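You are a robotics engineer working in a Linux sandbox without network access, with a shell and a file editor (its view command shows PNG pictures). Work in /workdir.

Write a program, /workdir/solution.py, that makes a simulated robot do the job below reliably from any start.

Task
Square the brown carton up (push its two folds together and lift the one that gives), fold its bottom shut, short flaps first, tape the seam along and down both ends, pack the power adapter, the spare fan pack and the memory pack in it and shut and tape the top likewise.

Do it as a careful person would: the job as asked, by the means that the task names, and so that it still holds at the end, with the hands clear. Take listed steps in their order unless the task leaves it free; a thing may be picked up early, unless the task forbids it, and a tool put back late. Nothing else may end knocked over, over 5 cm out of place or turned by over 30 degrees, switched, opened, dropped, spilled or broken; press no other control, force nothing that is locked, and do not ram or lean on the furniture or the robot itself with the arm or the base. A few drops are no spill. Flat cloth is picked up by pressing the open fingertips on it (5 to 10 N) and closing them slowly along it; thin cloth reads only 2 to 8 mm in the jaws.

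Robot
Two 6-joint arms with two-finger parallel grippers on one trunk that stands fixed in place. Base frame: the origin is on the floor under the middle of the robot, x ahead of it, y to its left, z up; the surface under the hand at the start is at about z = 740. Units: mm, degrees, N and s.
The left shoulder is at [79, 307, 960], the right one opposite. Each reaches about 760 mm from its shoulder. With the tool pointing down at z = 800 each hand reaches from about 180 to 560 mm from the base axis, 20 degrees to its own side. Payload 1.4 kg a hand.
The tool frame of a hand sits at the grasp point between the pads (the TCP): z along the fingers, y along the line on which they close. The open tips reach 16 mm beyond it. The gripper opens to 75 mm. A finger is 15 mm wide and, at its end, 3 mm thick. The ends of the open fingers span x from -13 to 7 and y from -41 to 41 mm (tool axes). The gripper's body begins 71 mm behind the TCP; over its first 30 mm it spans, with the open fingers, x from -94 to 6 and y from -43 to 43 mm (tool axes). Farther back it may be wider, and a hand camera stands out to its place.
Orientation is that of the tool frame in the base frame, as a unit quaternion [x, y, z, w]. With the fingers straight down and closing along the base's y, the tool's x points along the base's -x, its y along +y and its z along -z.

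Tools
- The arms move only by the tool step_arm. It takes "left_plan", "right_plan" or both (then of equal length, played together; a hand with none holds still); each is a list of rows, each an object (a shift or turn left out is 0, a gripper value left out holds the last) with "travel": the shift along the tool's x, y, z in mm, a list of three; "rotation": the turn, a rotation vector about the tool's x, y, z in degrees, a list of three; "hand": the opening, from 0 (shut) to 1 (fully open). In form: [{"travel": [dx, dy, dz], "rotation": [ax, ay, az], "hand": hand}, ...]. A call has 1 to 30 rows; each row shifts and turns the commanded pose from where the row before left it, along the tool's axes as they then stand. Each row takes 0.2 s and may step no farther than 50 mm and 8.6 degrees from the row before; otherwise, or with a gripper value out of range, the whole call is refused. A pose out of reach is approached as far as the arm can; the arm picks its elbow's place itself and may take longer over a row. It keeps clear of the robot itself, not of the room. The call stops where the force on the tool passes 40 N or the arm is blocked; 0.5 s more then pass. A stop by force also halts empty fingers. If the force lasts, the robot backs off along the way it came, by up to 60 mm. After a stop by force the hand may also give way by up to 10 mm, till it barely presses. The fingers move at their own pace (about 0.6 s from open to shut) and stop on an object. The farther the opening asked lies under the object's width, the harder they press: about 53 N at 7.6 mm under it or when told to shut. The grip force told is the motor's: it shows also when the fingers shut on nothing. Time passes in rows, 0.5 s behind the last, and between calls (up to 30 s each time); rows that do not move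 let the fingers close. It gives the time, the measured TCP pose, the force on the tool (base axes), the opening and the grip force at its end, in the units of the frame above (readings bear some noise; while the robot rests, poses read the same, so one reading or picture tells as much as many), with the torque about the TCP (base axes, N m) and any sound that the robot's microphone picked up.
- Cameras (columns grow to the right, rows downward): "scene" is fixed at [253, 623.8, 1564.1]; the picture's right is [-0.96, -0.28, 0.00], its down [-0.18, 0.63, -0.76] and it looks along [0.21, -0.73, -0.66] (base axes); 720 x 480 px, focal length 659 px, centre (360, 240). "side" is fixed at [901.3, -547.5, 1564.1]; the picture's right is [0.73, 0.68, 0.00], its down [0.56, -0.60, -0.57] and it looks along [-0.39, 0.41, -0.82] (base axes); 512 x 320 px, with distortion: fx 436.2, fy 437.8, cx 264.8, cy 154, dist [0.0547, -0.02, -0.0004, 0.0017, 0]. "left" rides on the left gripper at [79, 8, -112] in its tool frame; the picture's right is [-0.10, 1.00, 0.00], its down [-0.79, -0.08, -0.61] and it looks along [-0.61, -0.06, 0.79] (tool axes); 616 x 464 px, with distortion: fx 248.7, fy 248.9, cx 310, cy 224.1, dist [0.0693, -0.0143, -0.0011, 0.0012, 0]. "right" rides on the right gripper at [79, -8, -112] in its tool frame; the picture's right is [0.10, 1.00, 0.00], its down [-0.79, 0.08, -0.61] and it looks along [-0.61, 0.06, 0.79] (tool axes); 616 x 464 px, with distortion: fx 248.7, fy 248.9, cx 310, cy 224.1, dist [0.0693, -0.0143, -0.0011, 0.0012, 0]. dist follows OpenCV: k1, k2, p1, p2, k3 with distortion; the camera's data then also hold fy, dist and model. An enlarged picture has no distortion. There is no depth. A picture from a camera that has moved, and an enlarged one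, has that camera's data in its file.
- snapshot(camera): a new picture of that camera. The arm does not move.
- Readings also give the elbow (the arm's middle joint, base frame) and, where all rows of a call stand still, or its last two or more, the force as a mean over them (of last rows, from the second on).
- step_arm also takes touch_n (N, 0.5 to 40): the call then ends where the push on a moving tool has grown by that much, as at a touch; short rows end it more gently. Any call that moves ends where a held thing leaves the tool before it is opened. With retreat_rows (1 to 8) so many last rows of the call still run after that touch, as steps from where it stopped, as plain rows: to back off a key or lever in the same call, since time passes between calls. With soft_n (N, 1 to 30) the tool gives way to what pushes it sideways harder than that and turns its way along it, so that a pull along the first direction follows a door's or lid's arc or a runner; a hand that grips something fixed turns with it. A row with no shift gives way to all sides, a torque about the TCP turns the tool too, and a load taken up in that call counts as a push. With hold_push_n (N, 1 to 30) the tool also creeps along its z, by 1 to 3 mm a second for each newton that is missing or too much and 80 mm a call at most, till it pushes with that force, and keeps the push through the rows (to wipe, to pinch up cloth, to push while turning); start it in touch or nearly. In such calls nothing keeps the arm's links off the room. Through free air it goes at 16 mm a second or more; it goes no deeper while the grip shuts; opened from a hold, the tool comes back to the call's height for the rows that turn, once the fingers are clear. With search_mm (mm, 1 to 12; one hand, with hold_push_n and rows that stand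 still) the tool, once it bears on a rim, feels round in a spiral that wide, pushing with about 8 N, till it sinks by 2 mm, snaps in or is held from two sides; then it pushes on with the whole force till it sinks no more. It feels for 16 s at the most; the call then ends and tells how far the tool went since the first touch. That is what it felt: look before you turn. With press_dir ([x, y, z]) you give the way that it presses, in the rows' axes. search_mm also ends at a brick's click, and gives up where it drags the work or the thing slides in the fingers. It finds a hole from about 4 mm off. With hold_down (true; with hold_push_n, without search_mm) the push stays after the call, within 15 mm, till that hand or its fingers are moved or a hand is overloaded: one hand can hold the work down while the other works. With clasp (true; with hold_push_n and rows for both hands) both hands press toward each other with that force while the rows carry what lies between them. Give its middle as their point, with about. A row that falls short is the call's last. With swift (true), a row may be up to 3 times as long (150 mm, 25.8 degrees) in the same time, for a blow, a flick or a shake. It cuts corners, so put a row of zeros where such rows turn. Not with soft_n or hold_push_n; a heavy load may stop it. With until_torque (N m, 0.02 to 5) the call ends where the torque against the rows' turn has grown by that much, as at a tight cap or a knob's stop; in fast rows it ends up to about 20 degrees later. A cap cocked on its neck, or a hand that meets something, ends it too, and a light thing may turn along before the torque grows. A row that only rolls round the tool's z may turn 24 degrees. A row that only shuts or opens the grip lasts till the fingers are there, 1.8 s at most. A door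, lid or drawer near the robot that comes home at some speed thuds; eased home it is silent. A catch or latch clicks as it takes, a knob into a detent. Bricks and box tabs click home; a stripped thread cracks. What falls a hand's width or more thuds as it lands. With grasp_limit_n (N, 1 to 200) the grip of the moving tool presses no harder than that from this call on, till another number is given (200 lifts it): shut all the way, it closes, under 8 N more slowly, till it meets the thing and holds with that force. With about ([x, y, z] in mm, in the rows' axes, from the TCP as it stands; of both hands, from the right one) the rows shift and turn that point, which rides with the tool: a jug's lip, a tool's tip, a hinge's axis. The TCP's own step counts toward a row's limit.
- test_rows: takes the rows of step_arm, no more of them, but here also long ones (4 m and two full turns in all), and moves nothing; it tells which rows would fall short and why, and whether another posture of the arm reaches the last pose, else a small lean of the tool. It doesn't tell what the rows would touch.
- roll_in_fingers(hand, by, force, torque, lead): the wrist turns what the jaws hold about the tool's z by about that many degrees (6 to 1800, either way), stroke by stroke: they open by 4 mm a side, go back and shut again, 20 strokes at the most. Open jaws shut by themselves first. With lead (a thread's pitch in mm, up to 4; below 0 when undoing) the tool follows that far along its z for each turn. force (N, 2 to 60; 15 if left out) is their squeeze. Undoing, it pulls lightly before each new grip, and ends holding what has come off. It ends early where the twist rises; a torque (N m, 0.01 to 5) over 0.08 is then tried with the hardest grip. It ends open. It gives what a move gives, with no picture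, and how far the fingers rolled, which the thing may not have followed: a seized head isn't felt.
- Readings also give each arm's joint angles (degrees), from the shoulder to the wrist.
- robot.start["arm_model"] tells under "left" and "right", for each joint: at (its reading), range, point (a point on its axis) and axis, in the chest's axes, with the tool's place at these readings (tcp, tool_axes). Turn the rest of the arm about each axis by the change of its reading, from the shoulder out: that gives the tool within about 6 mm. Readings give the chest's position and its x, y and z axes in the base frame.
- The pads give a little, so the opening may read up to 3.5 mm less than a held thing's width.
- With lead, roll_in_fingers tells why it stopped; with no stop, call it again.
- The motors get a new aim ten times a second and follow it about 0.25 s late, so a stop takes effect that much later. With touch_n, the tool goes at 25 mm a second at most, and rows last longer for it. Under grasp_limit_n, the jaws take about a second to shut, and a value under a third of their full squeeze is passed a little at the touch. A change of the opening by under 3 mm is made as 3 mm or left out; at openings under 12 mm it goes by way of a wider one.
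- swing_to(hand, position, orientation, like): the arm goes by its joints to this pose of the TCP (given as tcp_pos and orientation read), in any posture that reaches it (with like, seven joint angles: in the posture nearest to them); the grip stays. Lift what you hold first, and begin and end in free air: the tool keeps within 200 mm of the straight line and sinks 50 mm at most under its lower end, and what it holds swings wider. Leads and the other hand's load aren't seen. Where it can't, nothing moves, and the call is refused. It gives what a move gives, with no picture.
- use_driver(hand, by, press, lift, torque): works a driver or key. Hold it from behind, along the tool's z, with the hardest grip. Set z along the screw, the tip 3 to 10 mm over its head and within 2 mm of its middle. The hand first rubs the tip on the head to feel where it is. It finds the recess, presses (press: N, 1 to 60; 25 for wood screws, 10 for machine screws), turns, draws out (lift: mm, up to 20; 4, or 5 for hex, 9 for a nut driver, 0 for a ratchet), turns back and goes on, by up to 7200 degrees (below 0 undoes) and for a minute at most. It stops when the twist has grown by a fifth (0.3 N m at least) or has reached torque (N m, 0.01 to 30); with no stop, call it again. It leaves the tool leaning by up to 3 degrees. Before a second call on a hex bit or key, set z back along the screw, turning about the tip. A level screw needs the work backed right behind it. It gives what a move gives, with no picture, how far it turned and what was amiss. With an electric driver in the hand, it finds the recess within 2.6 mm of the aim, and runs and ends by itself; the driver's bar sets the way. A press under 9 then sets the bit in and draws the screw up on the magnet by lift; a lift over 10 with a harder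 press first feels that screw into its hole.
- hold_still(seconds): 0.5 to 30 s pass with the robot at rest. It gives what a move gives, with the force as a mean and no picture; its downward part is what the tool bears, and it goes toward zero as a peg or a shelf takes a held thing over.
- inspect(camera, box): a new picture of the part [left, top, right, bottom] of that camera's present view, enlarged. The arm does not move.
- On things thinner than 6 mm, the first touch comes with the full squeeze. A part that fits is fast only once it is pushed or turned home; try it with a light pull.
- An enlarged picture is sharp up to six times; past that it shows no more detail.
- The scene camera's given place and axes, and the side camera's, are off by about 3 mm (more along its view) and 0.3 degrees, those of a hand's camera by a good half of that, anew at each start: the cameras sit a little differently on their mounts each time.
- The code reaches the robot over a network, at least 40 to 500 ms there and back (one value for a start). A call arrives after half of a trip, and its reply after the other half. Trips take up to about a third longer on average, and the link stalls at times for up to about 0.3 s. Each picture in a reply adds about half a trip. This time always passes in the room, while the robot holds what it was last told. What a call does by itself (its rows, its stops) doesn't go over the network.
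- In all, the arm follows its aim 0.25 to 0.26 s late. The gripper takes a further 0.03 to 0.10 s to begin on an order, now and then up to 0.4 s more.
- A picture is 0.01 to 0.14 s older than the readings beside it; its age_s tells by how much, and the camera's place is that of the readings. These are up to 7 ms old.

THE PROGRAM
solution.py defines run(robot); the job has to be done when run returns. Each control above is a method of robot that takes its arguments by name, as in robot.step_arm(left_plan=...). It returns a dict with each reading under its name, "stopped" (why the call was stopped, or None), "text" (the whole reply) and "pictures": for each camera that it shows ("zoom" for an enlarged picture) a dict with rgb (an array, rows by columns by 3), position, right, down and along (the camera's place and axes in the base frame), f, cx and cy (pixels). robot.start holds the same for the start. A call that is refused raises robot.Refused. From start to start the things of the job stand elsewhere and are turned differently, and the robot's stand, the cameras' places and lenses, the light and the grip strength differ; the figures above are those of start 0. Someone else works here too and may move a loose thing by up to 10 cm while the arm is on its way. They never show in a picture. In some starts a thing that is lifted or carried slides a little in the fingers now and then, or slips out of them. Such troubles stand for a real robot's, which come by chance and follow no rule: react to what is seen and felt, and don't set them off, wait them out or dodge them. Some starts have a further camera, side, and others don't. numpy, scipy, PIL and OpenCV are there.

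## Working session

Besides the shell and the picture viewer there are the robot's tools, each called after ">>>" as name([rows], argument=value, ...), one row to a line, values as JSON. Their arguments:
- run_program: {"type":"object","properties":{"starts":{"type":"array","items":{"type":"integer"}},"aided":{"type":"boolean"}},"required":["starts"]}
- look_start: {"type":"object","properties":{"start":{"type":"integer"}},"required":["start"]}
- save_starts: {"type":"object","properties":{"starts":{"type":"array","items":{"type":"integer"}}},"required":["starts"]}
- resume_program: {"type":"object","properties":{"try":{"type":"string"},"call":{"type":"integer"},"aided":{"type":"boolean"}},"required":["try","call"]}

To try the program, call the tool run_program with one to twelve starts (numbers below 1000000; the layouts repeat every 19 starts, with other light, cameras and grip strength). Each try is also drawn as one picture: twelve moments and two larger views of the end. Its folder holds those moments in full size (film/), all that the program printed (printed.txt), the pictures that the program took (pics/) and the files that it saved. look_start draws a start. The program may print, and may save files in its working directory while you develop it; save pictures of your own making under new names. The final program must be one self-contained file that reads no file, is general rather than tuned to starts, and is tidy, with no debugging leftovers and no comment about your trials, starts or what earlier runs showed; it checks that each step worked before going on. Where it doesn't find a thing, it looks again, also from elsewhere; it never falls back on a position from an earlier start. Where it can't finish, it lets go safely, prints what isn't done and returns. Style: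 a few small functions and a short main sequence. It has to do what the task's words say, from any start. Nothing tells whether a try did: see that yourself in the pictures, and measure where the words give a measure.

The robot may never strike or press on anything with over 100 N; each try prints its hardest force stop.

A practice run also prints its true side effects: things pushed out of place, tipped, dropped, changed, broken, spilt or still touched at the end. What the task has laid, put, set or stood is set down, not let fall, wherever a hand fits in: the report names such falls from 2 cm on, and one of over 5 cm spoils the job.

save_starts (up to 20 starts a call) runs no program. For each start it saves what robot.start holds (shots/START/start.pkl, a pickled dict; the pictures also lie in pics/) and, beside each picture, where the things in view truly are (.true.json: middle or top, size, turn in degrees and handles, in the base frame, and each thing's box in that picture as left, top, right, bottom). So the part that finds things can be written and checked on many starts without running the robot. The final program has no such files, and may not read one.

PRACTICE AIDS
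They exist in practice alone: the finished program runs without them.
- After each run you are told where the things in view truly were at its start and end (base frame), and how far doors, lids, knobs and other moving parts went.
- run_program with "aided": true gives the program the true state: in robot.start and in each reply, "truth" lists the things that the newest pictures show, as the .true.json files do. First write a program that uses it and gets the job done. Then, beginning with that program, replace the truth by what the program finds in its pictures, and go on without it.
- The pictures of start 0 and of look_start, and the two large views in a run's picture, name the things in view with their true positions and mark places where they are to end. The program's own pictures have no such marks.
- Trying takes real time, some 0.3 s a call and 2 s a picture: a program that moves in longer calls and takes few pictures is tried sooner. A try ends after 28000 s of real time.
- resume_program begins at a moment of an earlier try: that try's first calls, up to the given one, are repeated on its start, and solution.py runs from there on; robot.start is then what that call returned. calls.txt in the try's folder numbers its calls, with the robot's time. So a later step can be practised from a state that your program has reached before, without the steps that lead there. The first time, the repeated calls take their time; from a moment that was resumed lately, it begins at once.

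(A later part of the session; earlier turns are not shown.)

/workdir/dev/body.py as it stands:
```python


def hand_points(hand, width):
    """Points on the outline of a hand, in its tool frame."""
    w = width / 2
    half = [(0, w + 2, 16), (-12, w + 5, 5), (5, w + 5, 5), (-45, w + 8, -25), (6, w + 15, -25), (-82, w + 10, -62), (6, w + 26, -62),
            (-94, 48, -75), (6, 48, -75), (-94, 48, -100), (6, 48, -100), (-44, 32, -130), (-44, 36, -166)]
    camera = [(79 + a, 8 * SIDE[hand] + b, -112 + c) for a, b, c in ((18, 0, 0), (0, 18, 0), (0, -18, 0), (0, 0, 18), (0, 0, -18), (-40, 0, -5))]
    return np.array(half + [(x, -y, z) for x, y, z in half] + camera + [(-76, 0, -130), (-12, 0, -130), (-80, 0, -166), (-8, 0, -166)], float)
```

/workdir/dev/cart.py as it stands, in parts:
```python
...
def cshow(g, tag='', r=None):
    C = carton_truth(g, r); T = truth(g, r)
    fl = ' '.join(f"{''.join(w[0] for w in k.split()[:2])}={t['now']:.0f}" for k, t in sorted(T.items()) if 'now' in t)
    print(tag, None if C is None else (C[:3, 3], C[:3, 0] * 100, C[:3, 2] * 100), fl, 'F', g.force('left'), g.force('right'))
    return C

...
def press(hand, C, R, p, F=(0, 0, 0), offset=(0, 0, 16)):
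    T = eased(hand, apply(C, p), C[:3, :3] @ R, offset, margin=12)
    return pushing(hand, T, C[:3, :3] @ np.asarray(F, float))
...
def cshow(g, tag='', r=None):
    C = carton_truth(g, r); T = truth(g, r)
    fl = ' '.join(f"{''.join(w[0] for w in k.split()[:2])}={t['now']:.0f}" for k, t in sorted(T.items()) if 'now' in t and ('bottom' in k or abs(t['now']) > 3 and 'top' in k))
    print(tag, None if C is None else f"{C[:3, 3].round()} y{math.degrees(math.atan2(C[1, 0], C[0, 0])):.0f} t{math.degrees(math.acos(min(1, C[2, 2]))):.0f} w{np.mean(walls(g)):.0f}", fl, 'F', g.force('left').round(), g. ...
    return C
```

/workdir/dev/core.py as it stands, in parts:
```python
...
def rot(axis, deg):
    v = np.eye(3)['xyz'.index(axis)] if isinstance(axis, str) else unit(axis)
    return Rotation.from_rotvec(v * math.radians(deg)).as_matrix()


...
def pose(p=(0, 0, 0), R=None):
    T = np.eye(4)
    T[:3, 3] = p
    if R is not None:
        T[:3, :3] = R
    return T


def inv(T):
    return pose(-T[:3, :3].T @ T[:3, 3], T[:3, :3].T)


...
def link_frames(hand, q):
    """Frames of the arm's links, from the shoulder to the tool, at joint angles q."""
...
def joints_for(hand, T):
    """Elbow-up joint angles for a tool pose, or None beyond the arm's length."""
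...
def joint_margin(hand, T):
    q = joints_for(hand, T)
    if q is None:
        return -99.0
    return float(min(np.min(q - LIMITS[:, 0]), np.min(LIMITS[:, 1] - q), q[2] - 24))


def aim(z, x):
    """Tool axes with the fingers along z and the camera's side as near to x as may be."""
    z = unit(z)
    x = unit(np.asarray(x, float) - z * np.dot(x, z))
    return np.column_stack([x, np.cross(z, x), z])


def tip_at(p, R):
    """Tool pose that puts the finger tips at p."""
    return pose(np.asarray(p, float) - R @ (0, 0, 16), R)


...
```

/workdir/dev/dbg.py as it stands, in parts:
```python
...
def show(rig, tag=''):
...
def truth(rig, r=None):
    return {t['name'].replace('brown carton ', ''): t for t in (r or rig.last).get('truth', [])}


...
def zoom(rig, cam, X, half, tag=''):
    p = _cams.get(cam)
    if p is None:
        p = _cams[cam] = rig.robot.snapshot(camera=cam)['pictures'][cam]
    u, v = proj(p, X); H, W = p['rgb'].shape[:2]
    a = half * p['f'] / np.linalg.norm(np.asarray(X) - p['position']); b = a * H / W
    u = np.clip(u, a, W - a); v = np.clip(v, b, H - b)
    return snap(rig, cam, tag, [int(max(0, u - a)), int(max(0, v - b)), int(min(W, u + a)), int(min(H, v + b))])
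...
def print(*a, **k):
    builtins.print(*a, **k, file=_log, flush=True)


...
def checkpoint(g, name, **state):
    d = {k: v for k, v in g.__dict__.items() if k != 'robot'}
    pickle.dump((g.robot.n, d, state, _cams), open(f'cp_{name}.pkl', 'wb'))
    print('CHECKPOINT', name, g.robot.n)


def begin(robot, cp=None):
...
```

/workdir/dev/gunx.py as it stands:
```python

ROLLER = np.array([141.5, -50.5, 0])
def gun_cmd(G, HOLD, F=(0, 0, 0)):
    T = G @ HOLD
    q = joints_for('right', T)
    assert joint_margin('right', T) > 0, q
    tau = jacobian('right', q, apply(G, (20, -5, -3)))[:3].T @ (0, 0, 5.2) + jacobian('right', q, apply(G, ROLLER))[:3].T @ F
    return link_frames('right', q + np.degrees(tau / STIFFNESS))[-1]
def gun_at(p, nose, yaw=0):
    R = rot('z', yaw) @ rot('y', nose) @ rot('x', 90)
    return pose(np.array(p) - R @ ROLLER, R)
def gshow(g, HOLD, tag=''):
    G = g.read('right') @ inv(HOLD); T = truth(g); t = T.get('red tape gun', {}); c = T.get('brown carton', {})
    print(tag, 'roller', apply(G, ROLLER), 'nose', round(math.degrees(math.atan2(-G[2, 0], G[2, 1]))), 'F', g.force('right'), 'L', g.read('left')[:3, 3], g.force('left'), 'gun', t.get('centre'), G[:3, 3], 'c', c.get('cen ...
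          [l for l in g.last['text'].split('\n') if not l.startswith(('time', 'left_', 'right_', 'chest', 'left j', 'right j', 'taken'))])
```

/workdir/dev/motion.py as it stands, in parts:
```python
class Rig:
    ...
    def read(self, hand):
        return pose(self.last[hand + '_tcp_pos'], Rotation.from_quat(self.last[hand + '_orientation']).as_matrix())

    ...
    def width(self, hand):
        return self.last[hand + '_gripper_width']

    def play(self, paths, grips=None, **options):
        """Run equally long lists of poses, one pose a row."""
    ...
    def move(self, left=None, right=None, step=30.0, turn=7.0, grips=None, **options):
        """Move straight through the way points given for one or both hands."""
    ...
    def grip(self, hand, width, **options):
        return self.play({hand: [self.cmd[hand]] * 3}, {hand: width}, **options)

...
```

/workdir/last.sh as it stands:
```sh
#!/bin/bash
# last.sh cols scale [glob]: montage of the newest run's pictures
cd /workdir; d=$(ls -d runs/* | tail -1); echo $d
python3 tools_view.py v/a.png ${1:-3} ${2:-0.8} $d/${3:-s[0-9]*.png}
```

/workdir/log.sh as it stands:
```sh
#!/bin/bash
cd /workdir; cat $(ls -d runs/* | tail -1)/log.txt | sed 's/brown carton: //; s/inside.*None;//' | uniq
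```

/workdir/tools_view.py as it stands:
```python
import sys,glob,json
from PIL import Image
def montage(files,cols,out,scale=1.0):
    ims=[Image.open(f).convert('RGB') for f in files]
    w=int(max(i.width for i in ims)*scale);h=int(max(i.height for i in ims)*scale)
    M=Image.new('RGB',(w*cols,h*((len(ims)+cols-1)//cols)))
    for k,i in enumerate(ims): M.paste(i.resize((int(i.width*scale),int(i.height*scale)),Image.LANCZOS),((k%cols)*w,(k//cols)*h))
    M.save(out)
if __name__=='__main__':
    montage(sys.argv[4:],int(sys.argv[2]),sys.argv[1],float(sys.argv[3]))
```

>>> resume_program(try="032_start15", call=72, aided=true)

```text
start 15: the program ran to its end; ended at 247 s after 36 calls; force stops 0; side effects: none; picture: runs/037_start15/film.png
truly, at the start (base frame, mm): brown carton middle [375.0, -129.0, 750.0], turned -90.0 degrees; power adapter middle [526.0, 106.0, 763.0], turned -71.0 degrees; brown carton inside top [335.0, -129.0, 826.0], turned -90.0 degrees; spare fan pack middle [302.0, 67.0, 761.0], turned -155.0 degrees; memory pack middle [420.0, 240.0, 757.0], turned -104.0 degrees; brown carton back wall middle [375.0, -279.0, 759.0], turned to 178.0 degrees (shut 90.0, open 0.0); grey work board middle [405.0, -204.0, 744.0], turned -90.0 degrees; brown carton back bottom flap middle [292.0, -279.0, 759.0], turned to 0.0 degrees (shut 90.0, open 0.0); brown carton right wall middle [375.0, -314.0, 752.0], turned to 2.0 degrees (shut 90.0, open 0.0); brown carton back top flap middle [459.0, -278.0, 759.0], turned to 0.0 degrees (shut 90.0, open 0.0); brown carton right bottom flap middle [296.0, -314.0, 752.0], turned to -0.0 degrees (shut 90.0, open 0.0); brown carton left wall middle [375.0, -94.0, 756.0], turned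 to 2.0 degrees (shut 90.0, open 0.0); brown carton front bottom flap middle [291.0, -129.0, 750.0], turned to 0.0 degrees (shut 90.0, open 0.0); brown carton right top flap middle [455.0, -313.0, 752.0], turned to -0.0 degrees (shut 90.0, open 0.0); brown carton front top flap middle [459.0, -128.0, 750.0], turned to 0.0 degrees (shut 90.0, open 0.0); brown carton left bottom flap middle [295.0, -94.0, 756.0], turned to 0.0 degrees (shut 90.0, open 0.0)
truly, at the end (base frame, mm): brown carton middle [340.0, -195.0, 869.0], turned -52.0 degrees; power adapter middle [526.0, 106.0, 763.0], turned -71.0 degrees; brown carton inside top [401.0, -147.0, 909.0], turned -52.0 degrees; spare fan pack middle [300.0, 85.0, 761.0], turned -158.0 degrees; memory pack middle [420.0, 241.0, 757.0], turned -103.0 degrees; brown carton left bottom flap middle [355.0, -90.0, 911.0], turned to 90.5 degrees (shut 90.0, open 0.0); brown carton back bottom flap middle [443.0, -116.0, 944.0], turned to 40.0 degrees (shut 90.0, open 0.0); brown carton right bottom flap middle [447.0, -205.0, 913.0], turned to 86.7 degrees (shut 90.0, open 0.0); brown carton left wall middle [332.0, -59.0, 869.0], turned to 89.4 degrees (shut 90.0, open 0.0); brown carton front bottom flap middle [364.0, -176.0, 939.0], turned to 51.7 degrees (shut 90.0, open 0.0); brown carton right wall middle [470.0, -236.0, 869.0], turned to 89.4 degrees (shut 90.0, open 0.0); brown carton back wall middle [462.0, -101.0, 869.0], turned to 90.6 degrees (shut 90.0, open 0.0); brown carton left top flap middle [333.0, -60.0, 790.0], turned to 1.1 degrees (shut 90.0, open 0.0); brown carton right top flap middle [470.0, -236.0, 790.0], turned to -0.0 degrees (shut 90.0, open 0.0); brown carton back top flap middle [462.0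, -100.0, 786.0], turned to -0.8 degrees (shut 90.0, open 0.0); brown carton front top flap middle [341.0, -194.0, 786.0], turned to 2.1 degrees (shut 90.0, open 0.0)
truly, parts that move: brown carton back wall turns from 90 (shut) to 0 (open) degrees: 178 at the start, 90.3 to 178 on the way, 90.6 at the end; brown carton back bottom flap turns from 90 (shut) to 0 (open) degrees: 0 at the start, -4.5 to 76.3 on the way, 40 at the end; brown carton right wall turns from 90 (shut) to 0 (open) degrees: 2 at the start, 2 to 89.7 on the way, 89.4 at the end; brown carton back top flap turns from 90 (shut) to 0 (open) degrees: 0 at the start, -4.5 to 4 on the way, -0.8 at the end; brown carton right bottom flap turns from 90 (shut) to 0 (open) degrees: -0 at the start, -0 to 96.1 on the way, 86.7 at the end; brown carton left wall turns from 90 (shut) to 0 (open) degrees: 2 at the start, 2 to 89.7 on the way, 89.4 at the end; brown carton front bottom flap turns from 90 (shut) to 0 (open) degrees: 0 at the start, 0 to 90.3 on the way, 51.7 at the end; brown carton right top flap turns from 90 (shut) to 0 (open) degrees: -0 at the start, -0 to -0 on the way, -0 at the end
```

```bash
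cd /workdir; ./log.sh | sed 's/array//g; s/  */ /g'; ./last.sh 3 1.0
```

```text
 [ 401. -147. 869.] y128 t0 w89 bb=-4 fb=0 lb=34 rb=42 F [ 0. -0. -0.] [-1. -1. -1.]
 [ 401. -147. 869.] y128 t0 w89 bb=-4 fb=0 lb=34 rb=42 F [ 0. -0. 1.] [-2. -1. -1.]
 [ 401. -147. 869.] y128 t0 w89 bb=-4 fb=0 lb=85 rb=42 F [-0. -1. 1.] [-2. -1. 4.]
 [ 401. -147. 869.] y128 t0 w89 bb=-4 fb=0 lb=127 rb=42 F [-0. -0. 0.] [1. 0. 4.]
43.4 [ 400. -144. 869.] y127 t0 w89 bb=-4 fb=0 lb=137 rb=42 F [-0. -1. 0.] [-2. -2. 2.]
8.6 [ 401. -146. 869.] y128 t0 w89 bb=-4 fb=0 lb=172 rb=42 F [ 0. -1. 0.] [1. 0. 3.]
74.7 [ 401. -145. 869.] y128 t0 w89 bb=-4 fb=0 lb=125 rb=42 F [ 1. -1. 1.] [ 2. -0. 1.]
 [ 400. -144. 869.] y128 t0 w88 bb=-4 fb=0 lb=91 rb=42 F [-0. 0. 0.] [1. 3. 2.]
 [ 400. -144. 869.] y128 t0 w88 bb=-4 fb=0 lb=91 rb=96 F [ 0. -1. 1.] [ 2. -0. 4.]
CHECKPOINT creased 81
(0, [58.0, 90.0, 111.0]) [ 400. -144. 869.] y128 t0 w88 bb=-4 fb=0 lb=91 rb=96 F [-2. 1. 10.] [ 1. -0. 3.]
(15, [58.0, 75.0, 108.0]) [ 402. -143. 869.] y128 t0 w88 bb=-4 fb=12 lb=91 rb=96 F [-4. 1. 11.] [ 1. -1. 3.]
(30, [58.0, 69.0, 108.0]) [ 404. -141. 869.] y128 t0 w88 bb=-4 bt=4 fb=17 lb=91 rb=96 F [-3. -0. 8.] [ 2. -0. 2.]
(45, [57.0, 48.0, 98.0]) [ 404. -141. 869.] y128 t0 w88 bb=-4 bt=4 fb=35 lb=90 rb=96 F [-4. 2. 7.] [ 1. -0. 3.]
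(60, [55.0, 28.0, 75.0]) [ 403. -142. 869.] y128 t0 w88 bb=-4 bt=3 fb=59 lb=90 rb=96 F [-2. -1. 7.] [1. 0. 3.]
(75, [56.0, 23.0, 59.0]) [ 403. -142. 869.] y128 t0 w88 bb=-4 bt=3 fb=78 lb=90 rb=96 F [-0. -2. 6.] [1. 0. 3.]
(90, [57.0, 23.0, 49.0]) [ 403. -142. 869.] y128 t0 w88 bb=-4 bt=3 fb=90 lb=90 rb=96 F [-0. 0. 7.] [ 0. -1. 2.]
right off [ 402. -143. 869.] y128 t0 w88 bb=-4 fb=90 lb=90 rb=90 F [-0. -0. 7.] [2. 1. 1.]
released [ 402. -143. 869.] y128 t0 w88 bb=-4 fb=49 lb=90 rb=86 F [-0. 0. -0.] [ 1. -1. -0.]
again [ 403. -142. 869.] y128 t0 w87 bb=-4 fb=90 lb=90 rb=90 F [-0. 0. 8.] [1. 1. 1.]
released [ 403. -142. 869.] y128 t0 w87 bb=-4 fb=50 lb=90 rb=85 F [-0. 0. -1.] [ 1. -1. 0.]
again [ 403. -142. 869.] y128 t0 w87 bb=-4 fb=90 lb=90 rb=90 F [ 1. -0. 8.] [ 0. -0. -0.]
 [ 403. -142. 869.] y128 t0 w87 bb=-4 fb=90 lb=90 rb=90 F [-0. -0. 8.] [ 0. 1. -0.]
released [ 403. -142. 869.] y128 t0 w87 bb=-4 fb=51 lb=90 rb=85 F [ 1. -1. 0.] [1. 0. 0.]
CHECKPOINT long1 97
(0, [56.0, -94.0, 118.0]) [ 402. -143. 869.] y128 t0 w87 bb=-4 fb=51 lb=90 rb=85 F [-1. 2. 8.] [ 0. -1. 1.]
(15, [56.0, -85.0, 116.0]) [ 397. -146. 869.] y128 t0 w88 bb=1 bt=-3 fb=50 ft=5 lb=90 rb=85 F [ 1. 3. 12.] [ 1. 1. -1.]
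(30, [57.0, -74.0, 117.0]) [ 397. -148. 869.] y128 t0 w88 bb=11 bt=-4 fb=49 ft=5 lb=90 rb=85 F [2. 4. 9.] [0. 1. 1.]
(45, [58.0, -68.0, 117.0]) [ 397. -149. 869.] y128 t0 w88 bb=14 bt=-4 fb=49 ft=5 lb=90 rb=85 F [ 1. 5. 12.] [ 1. -0. 0.]
(60, [60.0, -28.0, 72.0]) [ 401. -148. 869.] y128 t0 w90 bb=66 fb=54 ft=4 lb=90 rb=88 F [1. 1. 7.] [1. 0. 0.]
(75, [60.0, -31.0, 67.0]) [ 400. -149. 869.] y128 t0 w90 bb=69 fb=59 ft=5 lb=90 rb=88 F [0. 3. 9.] [ 1. 0. -0.]
(90, [59.0, -37.0, 58.0]) [ 400. -149. 869.] y128 t0 w90 bb=76 fb=68 ft=5 lb=90 rb=89 F [2. 1. 8.] [ 1. -1. 0.]
released [ 401. -148. 869.] y128 t0 w89 bb=40 fb=52 lb=90 rb=87 F [0. 1. 0.] [0. 0. 0.]
CHECKPOINT long-1 107
runs/037_start15
```

View /workdir/v/a.png

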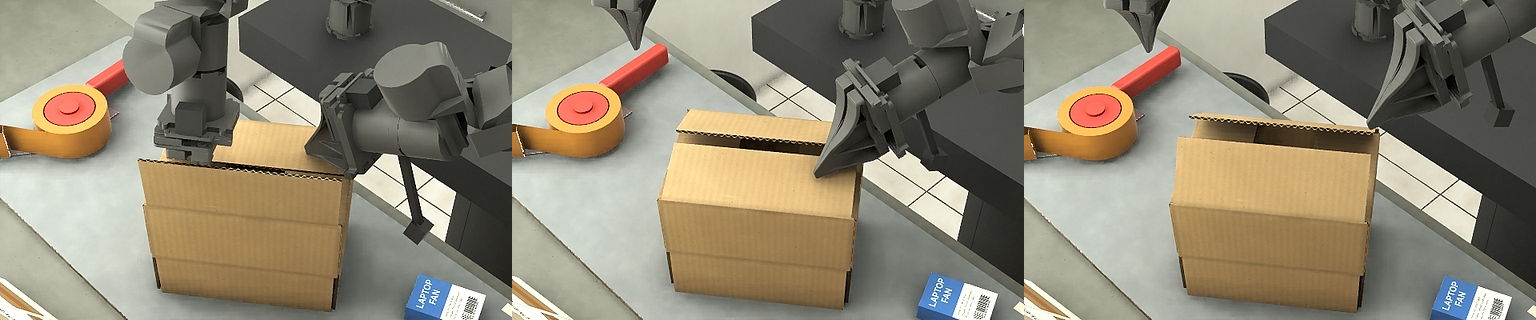

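```bash
cd /workdir/dev; cat >> gunx.py <<'EOF'
def gun_hold(tilt, x=-50, sign=1):
    t = math.radians(tilt)
    return tip_at((x, -17.5, -14), aim((math.sin(t), 0, -math.cos(t)), (sign, 0, 0)))
def on_path(s, gap=0.0, top=47.5, end=113.5):
    """Roller's middle and the way it presses, s mm along the tape (0 = middle of the seam)."""
    r = 12 + gap; a = abs(s); e = np.sign(s) or 1
    t = np.clip((a - end) / 19, 0, 1) * math.pi / 2
    n = np.array([e * math.sin(t), 0, math.cos(t)])
    return np.array([e * min(a, end), 0, top - max(a - end - 19, 0)]) + r * n, -n
def nose_at(s): return np.interp(s, (-135, -110, -40, 100, 125), (96, 78, 58, 48, 42))
EOF
cat > t.py <<'EOF'
for f in 'core plan gunx'.split(): exec(open(f+'.py').read())
np.set_printoptions(precision=0, suppress=True, linewidth=200)
for c in ((401,-148),(330,-66),(400,-266),(490,-194),(495,-130)):
  for yaw in (100,115,128):
    C = pose((*c,869), rot('z',yaw)); out=[]
    for tilt in (0,15,30,45):
        H=gun_hold(tilt)
        m=[joint_margin('right', C@gun_at(on_path(s)[0], nose_at(s) if s<185 else 65, 180)@H) for s in (-180,-135,-110,-40,40,110,135,180,186)]
        out.append(f'{min(m):4.0f}@{np.argmin(m)}')
    print(c,yaw,*out)
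for g in ((402,-512),(356,-438),(406,-638),(555,-511),(552,-566)):
    for turn in (0,30,45,60):
        G=pose((*g,777),rot('z',6+turn))
        print(g,turn,'rev',[round(joint_margin('right',G@gun_hold(t))) for t in (0,15,30)],'norm',[round(joint_margin('right',G@gun_hold(t,-48,-1))) for t in (0,20,40)])
EOF
python3 t.py
```

```text
(401, -148) 100   23@0   17@6  -99@6  -99@5
(401, -148) 115   32@3   25@6   22@6  -99@6
(401, -148) 128   22@8   32@6   26@6   13@1
(330, -66) 100   14@0   -3@6  -99@5  -99@4
(330, -66) 115   20@0   15@6  -99@6  -99@5
(330, -66) 128   29@0   21@6   20@6  -99@5
(400, -266) 100   26@8   22@6   21@6   -6@6
(400, -266) 115   16@8   29@6   24@6    9@1
(400, -266) 128    6@7   21@7   21@1  -99@1
(490, -194) 100   38@7   29@6   24@6  -99@5
(490, -194) 115   32@7   39@6   31@6  -99@1
(490, -194) 128   23@7   34@0    6@1  -99@0
(495, -130) 100   36@6   26@6  -99@5  -99@4
(495, -130) 115   36@7   36@6   29@6  -99@1
(495, -130) 128   32@7   41@0   20@1  -99@0
(402, -512) 0 rev [-12, -7, -3] norm [44, 61, 45]
(402, -512) 30 rev [20, 26, 33] norm [43, 41, 32]
(402, -512) 45 rev [34, 40, 35] norm [34, 25, 14]
(402, -512) 60 rev [39, 30, 18] norm [20, 10, -2]
(356, -438) 0 rev [-17, -10, -4] norm [55, 39, 24]
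(356, -438) 30 rev [16, 24, 33] norm [54, 45, 35]
(356, -438) 45 rev [31, 39, 47] norm [41, 30, 16]
(356, -438) 60 rev [44, 46, 37] norm [26, 15, 1]
(406, -638) 0 rev [-1, 4, 7] norm [27, 49, 52]
(406, -638) 30 rev [27, 27, 22] norm [26, 27, 20]
(406, -638) 45 rev [17, -99, -99] norm [22, 14, -99]
(406, -638) 60 rev [-99, -99, -99] norm [8, -99, -99]
(555, -511) 0 rev [-25, -23, -22] norm [-99, 48, 64]
(555, -511) 30 rev [7, 12, 15] norm [-99, 22, 41]
(555, -511) 45 rev [-99, -99, -99] norm [-99, -99, -3]
(555, -511) 60 rev [-99, -99, -99] norm [-99, -99, -99]
(552, -566) 0 rev [-20, -17, -16] norm [-99, 34, 61]
(552, -566) 30 rev [-99, 8, 18] norm [-99, -99, 16]
(552, -566) 45 rev [-99, -99, -99] norm [-99, -99, -99]
(552, -566) 60 rev [-99, -99, -99] norm [-99, -99, -99]
```

```bash
cd /workdir/dev; cat > e21.py <<'EOF'
def run(robot):
    try: go(robot)
    except SystemExit: print('ABORT')
def gtruth(g, r=None):
    t = truth(g, r).get('red tape gun'); return t and (t['centre'], t['yaw'], t['tilt'])
def go(robot):
    g, s = begin(robot, ('037', 'long-1'))
    C = cshow(g)
    G = pose((402, -512, 777), rot('z', 6)); G2 = pose((385, -490, 777), rot('z', 42))
    H1 = gun_hold(25, -50, -1); H = gun_hold(18)
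    up = lambda z: pose((0, 0, z))
    g.move(right=[up(150) @ G @ H1, up(60) @ G @ H1], grips={'right': 55})
    g.move(right=up(2) @ G @ H1, step=12)
    g.play({'right': [g.cmd['right']] * 4}, {'right': 0}, grasp_limit_n=200); print(g.width('right'))
    g.move(right=[gun_cmd(up(15) @ G, H1), gun_cmd(up(15) @ G2, H1), gun_cmd(up(2) @ G2, H1), G2 @ H1], step=8, turn=4)
    g.grip('right', 55)
    g.move(right=up(70) @ G2 @ H1)
    g.move(right=[up(70) @ G2 @ gun_hold(0, -50, -1) @ pose(R=rot('z', 0))])
    T = g.cmd['right']; q = joints_for('right', T); q2 = joints_for('right', up(70) @ G2 @ H); print(q, q2)
    g.play({'right': [link_frames('right', q + (q2 - q) * t)[-1] for t in np.linspace(0, 1, 28)[1:]]})
    t = gtruth(g, zoom(g, 'side', G2[:3, 3], 250)); print(t)
    G2 = pose(t[0], rot('z', t[1]))
    g.move(right=[up(50) @ G2 @ H, up(2) @ G2 @ H], step=12); show(g)
    g.play({'right': [g.cmd['right']] * 4}, {'right': 0}); print(g.width('right'))
    print(gtruth(g, zoom(g, 'side', G2[:3, 3], 250)), (g.read('right') @ inv(H))[:3, 3])
    g.move(right=gun_cmd(up(120) @ G2, H), step=12)
    A = C @ gun_at((-175, 0, 40), 96, 180)
    g.move(right=gun_cmd(A, H), step=15, turn=4); gshow(g, H)
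    RL = aim((-1, 0, -0.8), (0, 0, -1))
    g.move(left=[press('left', C, RL, (150, 0, 150)), press('left', C, RL, (62, 0, 125))], grips={'left': 64})
    g.move(left=[press('left', C, RL, (62, 0, 80), (0, 0, -10)), press('left', C, RL, (62, 0, 47), (0, 0, -17))], step=8); C = cshow(g)
    gshow(g, H)
    checkpoint(g, 'ready', H=H)
    zoom(g, 'side', C[:3, 3] + (0, 0, 80), 350)
EOF
./mk.sh core.py motion.py dbg.py body.py cart.py gunx.py plan.py e21.py; sed -i 's/print(t)$/print(t); t = t or ((385, -490, 777), 42)/' ../solution.py; python3 dry.py 037 long-1
```

```text
dry ok
```

```bash
cd /workdir/dev; ls -la; cat core.py motion.py
```

```text
total 156
drwxr-xr-x 2 agent agent 4096 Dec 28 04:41 .
drwxr-xr-x 8 agent agent 4096 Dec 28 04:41 ..
-rw-r--r-- 1 agent agent 1034 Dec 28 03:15 an.py
-rw-r--r-- 1 agent agent  644 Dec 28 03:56 body.py
-rw-r--r-- 1 agent agent 1484 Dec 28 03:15 cam.py
-rw-r--r-- 1 agent agent 3457 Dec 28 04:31 cart.py
-rw-r--r-- 1 agent agent 4591 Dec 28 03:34 core.py
-rw-r--r-- 1 agent agent 3531 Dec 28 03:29 dbg.py
-rw-r--r-- 1 agent agent 2029 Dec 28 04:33 dry.py
-rw-r--r-- 1 agent agent 1088 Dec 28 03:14 e1.py
-rw-r--r-- 1 agent agent 1558 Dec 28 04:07 e10.py
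-rw-r--r-- 1 agent agent 1501 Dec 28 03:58 e11.py
-rw-r--r-- 1 agent agent 1782 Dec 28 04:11 e12.py
-rw-r--r-- 1 agent agent 1033 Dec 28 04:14 e13.py
-rw-r--r-- 1 agent agent 2167 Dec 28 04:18 e14.py
-rw-r--r-- 1 agent agent  996 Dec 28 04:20 e15.py
-rw-r--r-- 1 agent agent 2290 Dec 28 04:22 e16.py
-rw-r--r-- 1 agent agent  964 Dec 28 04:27 e17.py
-rw-r--r-- 1 agent agent 2665 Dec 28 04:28 e18.py
-rw-r--r-- 1 agent agent 2129 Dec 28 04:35 e19.py
-rw-r--r-- 1 agent agent  366 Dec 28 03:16 e2.py
-rw-r--r-- 1 agent agent 2510 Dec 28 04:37 e20.py
-rw-r--r-- 1 agent agent 1996 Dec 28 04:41 e21.py
-rw-r--r-- 1 agent agent 1302 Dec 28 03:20 e3.py
-rw-r--r-- 1 agent agent 1441 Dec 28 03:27 e4.py
-rw-r--r-- 1 agent agent 2115 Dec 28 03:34 e5.py
-rw-r--r-- 1 agent agent 1182 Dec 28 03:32 e6.py
-rw-r--r-- 1 agent agent 1178 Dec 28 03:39 e7.py
-rw-r--r-- 1 agent agent  975 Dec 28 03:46 e8.py
-rw-r--r-- 1 agent agent 1367 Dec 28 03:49 e9.py
-rw-r--r-- 1 agent agent 1732 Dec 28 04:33 geom.py
-rw-r--r-- 1 agent agent 1619 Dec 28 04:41 gunx.py
-rw-r--r-- 1 agent agent  542 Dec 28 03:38 layouts.py
-rwxr-xr-x 1 agent agent  189 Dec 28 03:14 mk.sh
-rw-r--r-- 1 agent agent 3361 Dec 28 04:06 motion.py
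-rw-r--r-- 1 agent agent 2522 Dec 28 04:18 plan.py
-rw-r--r-- 1 agent agent  845 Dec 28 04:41 t.py
-rw-r--r-- 1 agent agent  671 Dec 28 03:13 t_ik.py
import math
import numpy as np
import cv2
from scipy.spatial.transform import Rotation

LIMITS = np.array([[-148, 173], [-88, 118], [2, 175], [-88, 88], [2, 178], [-118, 118]], float)
SIDE = {'left': 1.0, 'right': -1.0}


def rot(axis, deg):
    v = np.eye(3)['xyz'.index(axis)] if isinstance(axis, str) else unit(axis)
    return Rotation.from_rotvec(v * math.radians(deg)).as_matrix()


def unit(v):
    v = np.asarray(v, float)
    return v / np.linalg.norm(v)


def pose(p=(0, 0, 0), R=None):
    T = np.eye(4)
    T[:3, 3] = p
    if R is not None:
        T[:3, :3] = R
    return T


def inv(T):
    return pose(-T[:3, :3].T @ T[:3, 3], T[:3, :3].T)


def apply(T, p):
    return np.asarray(p, float) @ T[:3, :3].T + T[:3, 3]


def rotvec(R):
    return np.degrees(Rotation.from_matrix(R).as_rotvec())


def from_rotvec(v):
    return Rotation.from_rotvec(np.radians(v)).as_matrix()


def between(A, B, t):
    return pose(A[:3, 3] + t * (B[:3, 3] - A[:3, 3]), A[:3, :3] @ from_rotvec(t * rotvec(A[:3, :3].T @ B[:3, :3])))


def down(yaw=0.0):
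    return rot('z', yaw) @ np.diag([-1.0, 1.0, -1.0])


def link_frames(hand, q):
    """Frames of the arm's links, from the shoulder to the tool, at joint angles q."""
    s = -SIDE[hand]
    T = pose((60, 300 * SIDE[hand], 960), rot('z', s * q[0]))
    frames = []
    for shift, turn in (((20, 0, 0), rot('y', q[1])), ((0, 0, 264), rot('y', q[2])), ((-60, 0, 245), rot('y', q[3])),
                        ((0, 0, 74), rot('x', s * (q[4] - 90))), ((0, 0, 35.3), rot('z', s * q[5])), ((44, 0, 131), None)):
        T = T @ pose(shift, turn)
        frames.append(T)
    return frames


def joints_for(hand, T):
    """Elbow-up joint angles for a tool pose, or None beyond the arm's length."""
    s = -SIDE[hand]
    w = apply(T, (-44, 0, -166.3)) - (60, 300 * SIDE[hand], 960)
    yaw = math.degrees(math.atan2(w[1], w[0]))
    R = rot('z', -yaw) @ T[:3, :3]
    swing = -math.degrees(math.asin(np.clip(R[1, 2], -1, 1)))
    pitch = math.degrees(math.atan2(R[0, 2], R[2, 2]))
    pitch += 360 * (pitch < -45)
    rest = (rot('y', pitch) @ rot('x', swing)).T @ R
    roll = math.degrees(math.atan2(rest[1, 0], rest[0, 0]))
    r = math.hypot(w[0], w[1]) - 20 - 74 * math.sin(math.radians(pitch))
    z = w[2] - 74 * math.cos(math.radians(pitch))
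    upper, fore = 264.0, math.hypot(60, 245)
    c = (r * r + z * z - upper ** 2 - fore ** 2) / (2 * upper * fore)
    if abs(c) > 1:
        return None
    bend = math.acos(c)
    shoulder = math.degrees(math.atan2(r, z) - math.atan2(fore * math.sin(bend), upper + fore * c))
    elbow = math.degrees(bend + math.atan2(60, 245))
    return np.array([s * yaw, shoulder, elbow, pitch - shoulder - elbow, s * swing + 90, s * roll])


def joint_margin(hand, T):
    q = joints_for(hand, T)
    if q is None:
        return -99.0
    return float(min(np.min(q - LIMITS[:, 0]), np.min(LIMITS[:, 1] - q), q[2] - 24))


def aim(z, x):
    """Tool axes with the fingers along z and the camera's side as near to x as may be."""
    z = unit(z)
    x = unit(np.asarray(x, float) - z * np.dot(x, z))
    return np.column_stack([x, np.cross(z, x), z])


def tip_at(p, R):
    """Tool pose that puts the finger tips at p."""
    return pose(np.asarray(p, float) - R @ (0, 0, 16), R)


STIFFNESS = np.array([80, 80, 80, 10, 10, 10.0]) * 1000


def jacobian(hand, q, point):
    """Shift (mm) and turn (rad) of a point on the tool for a radian of each joint."""
    s = -SIDE[hand]
    f = link_frames(hand, q)
    axes = [np.array([0, 0, s]), f[0][:3, 1], f[1][:3, 1], f[2][:3, 1], s * f[3][:3, 0], s * f[4][:3, 2]]
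    origins = [np.array([60, 300 * SIDE[hand], 960])] + [T[:3, 3] for T in f[:5]]
    return np.array([np.r_[np.cross(a, point - o), a] for a, o in zip(axes, origins)]).T


def pushing(hand, T, force, point=None):
    """The command at which the soft arm, held up at pose T, pushes with this force."""
    q = joints_for(hand, T)
    J = jacobian(hand, q, apply(T, (0, 0, 12)) if point is None else np.asarray(point, float))
    return link_frames(hand, q + np.degrees(J[:3].T @ force / STIFFNESS))[-1]


def leaned(hand, point, R, offset=(0, 0, 16), margin=10.0):
    """Pose with the tool's point `offset` at `point`, leaned outward as little as the reach asks."""
    out = np.asarray(point, float) - (60, 300 * SIDE[hand], 0)
    axis = np.cross(out, (0, 0, 1))
    options = [pose(point - rot(axis, a) @ R @ offset, rot(axis, a) @ R) for a in range(0, 80, 2)]
    return next((T for T in options if joint_margin(hand, T) >= margin), max(options, key=lambda T: joint_margin(hand, T)))


class Rig:
    """The two arms: keeps each hand's commanded pose and turns poses into rows."""

    def __init__(self, robot):
        self.robot = robot
        self.last = robot.start
        self.cmd = {h: self.read(h) for h in SIDE}

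    def read(self, hand):
        return pose(self.last[hand + '_tcp_pos'], Rotation.from_quat(self.last[hand + '_orientation']).as_matrix())

    def force(self, hand):
        return np.array(self.last[hand + '_wrist_force'])

    def width(self, hand):
        return self.last[hand + '_gripper_width']

    def play(self, paths, grips=None, **options):
        """Run equally long lists of poses, one pose a row."""
        count = len(next(iter(paths.values())))
        for hand, path in paths.items():
            worst = min(path, key=lambda T: joint_margin(hand, T))
            if joint_margin(hand, worst) < 0:
                print('REACH', hand, worst[:3, 3], joints_for(hand, worst))
                raise RuntimeError('reach')
        for first in range(0, count, 30):
            plans = {}
            for hand, path in paths.items():
                rows = []
                for T in path[first:first + 30]:
                    step = inv(self.cmd[hand]) @ T
                    rows.append({'travel': step[:3, 3].tolist(), 'rotation': rotvec(step[:3, :3]).tolist()})
                    self.cmd[hand] = T
                if grips and grips.get(hand) is not None:
                    rows[0]['hand'] = grips[hand] / 75.0
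                plans[hand + '_plan'] = rows
            self.last = self.robot.step_arm(**plans, **options)
            if 'out of reach' in self.last['text'] or 'short by' in self.last['text']:
                print([line for line in self.last['text'].split('\n') if 'short by' in line or 'out of reach' in line])
            if self.last['stopped']:
                print('stopped', self.last['stopped'])
                for hand in paths:
                    self.cmd[hand] = self.read(hand)
                return False
        return True

    def move(self, left=None, right=None, step=30.0, turn=7.0, grips=None, **options):
        """Move straight through the way points given for one or both hands."""
        goals = {h: g if isinstance(g, list) else [g] for h, g in (('left', left), ('right', right)) if g is not None}
        paths = {h: [] for h in goals}
        for k in range(len(next(iter(goals.values())))):
            starts = {h: paths[h][-1] if paths[h] else self.cmd[h] for h in goals}
            gaps = [inv(starts[h]) @ goals[h][k] for h in goals]
            n = max(1, *(math.ceil(max(np.linalg.norm(g[:3, 3]) / step, np.linalg.norm(rotvec(g[:3, :3])) / turn)) for g in gaps))
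            for h in goals:
                paths[h] += [between(starts[h], goals[h][k], (i + 1) / n) for i in range(n)]
        return self.play(paths, grips, **options)

    def grip(self, hand, width, **options):
        return self.play({hand: [self.cmd[hand]] * 3}, {hand: width}, **options)

    def settle(self, hand, T, tolerance=1.0, tries=4):
        """Bring the measured pose to T, making up for the joints' friction."""
        for _ in range(tries):
            miss = T[:3, 3] - self.read(hand)[:3, 3]
            if np.linalg.norm(miss) < tolerance:
                break
            self.move(**{hand: pose(self.cmd[hand][:3, 3] + 0.8 * miss, T[:3, :3])})
```

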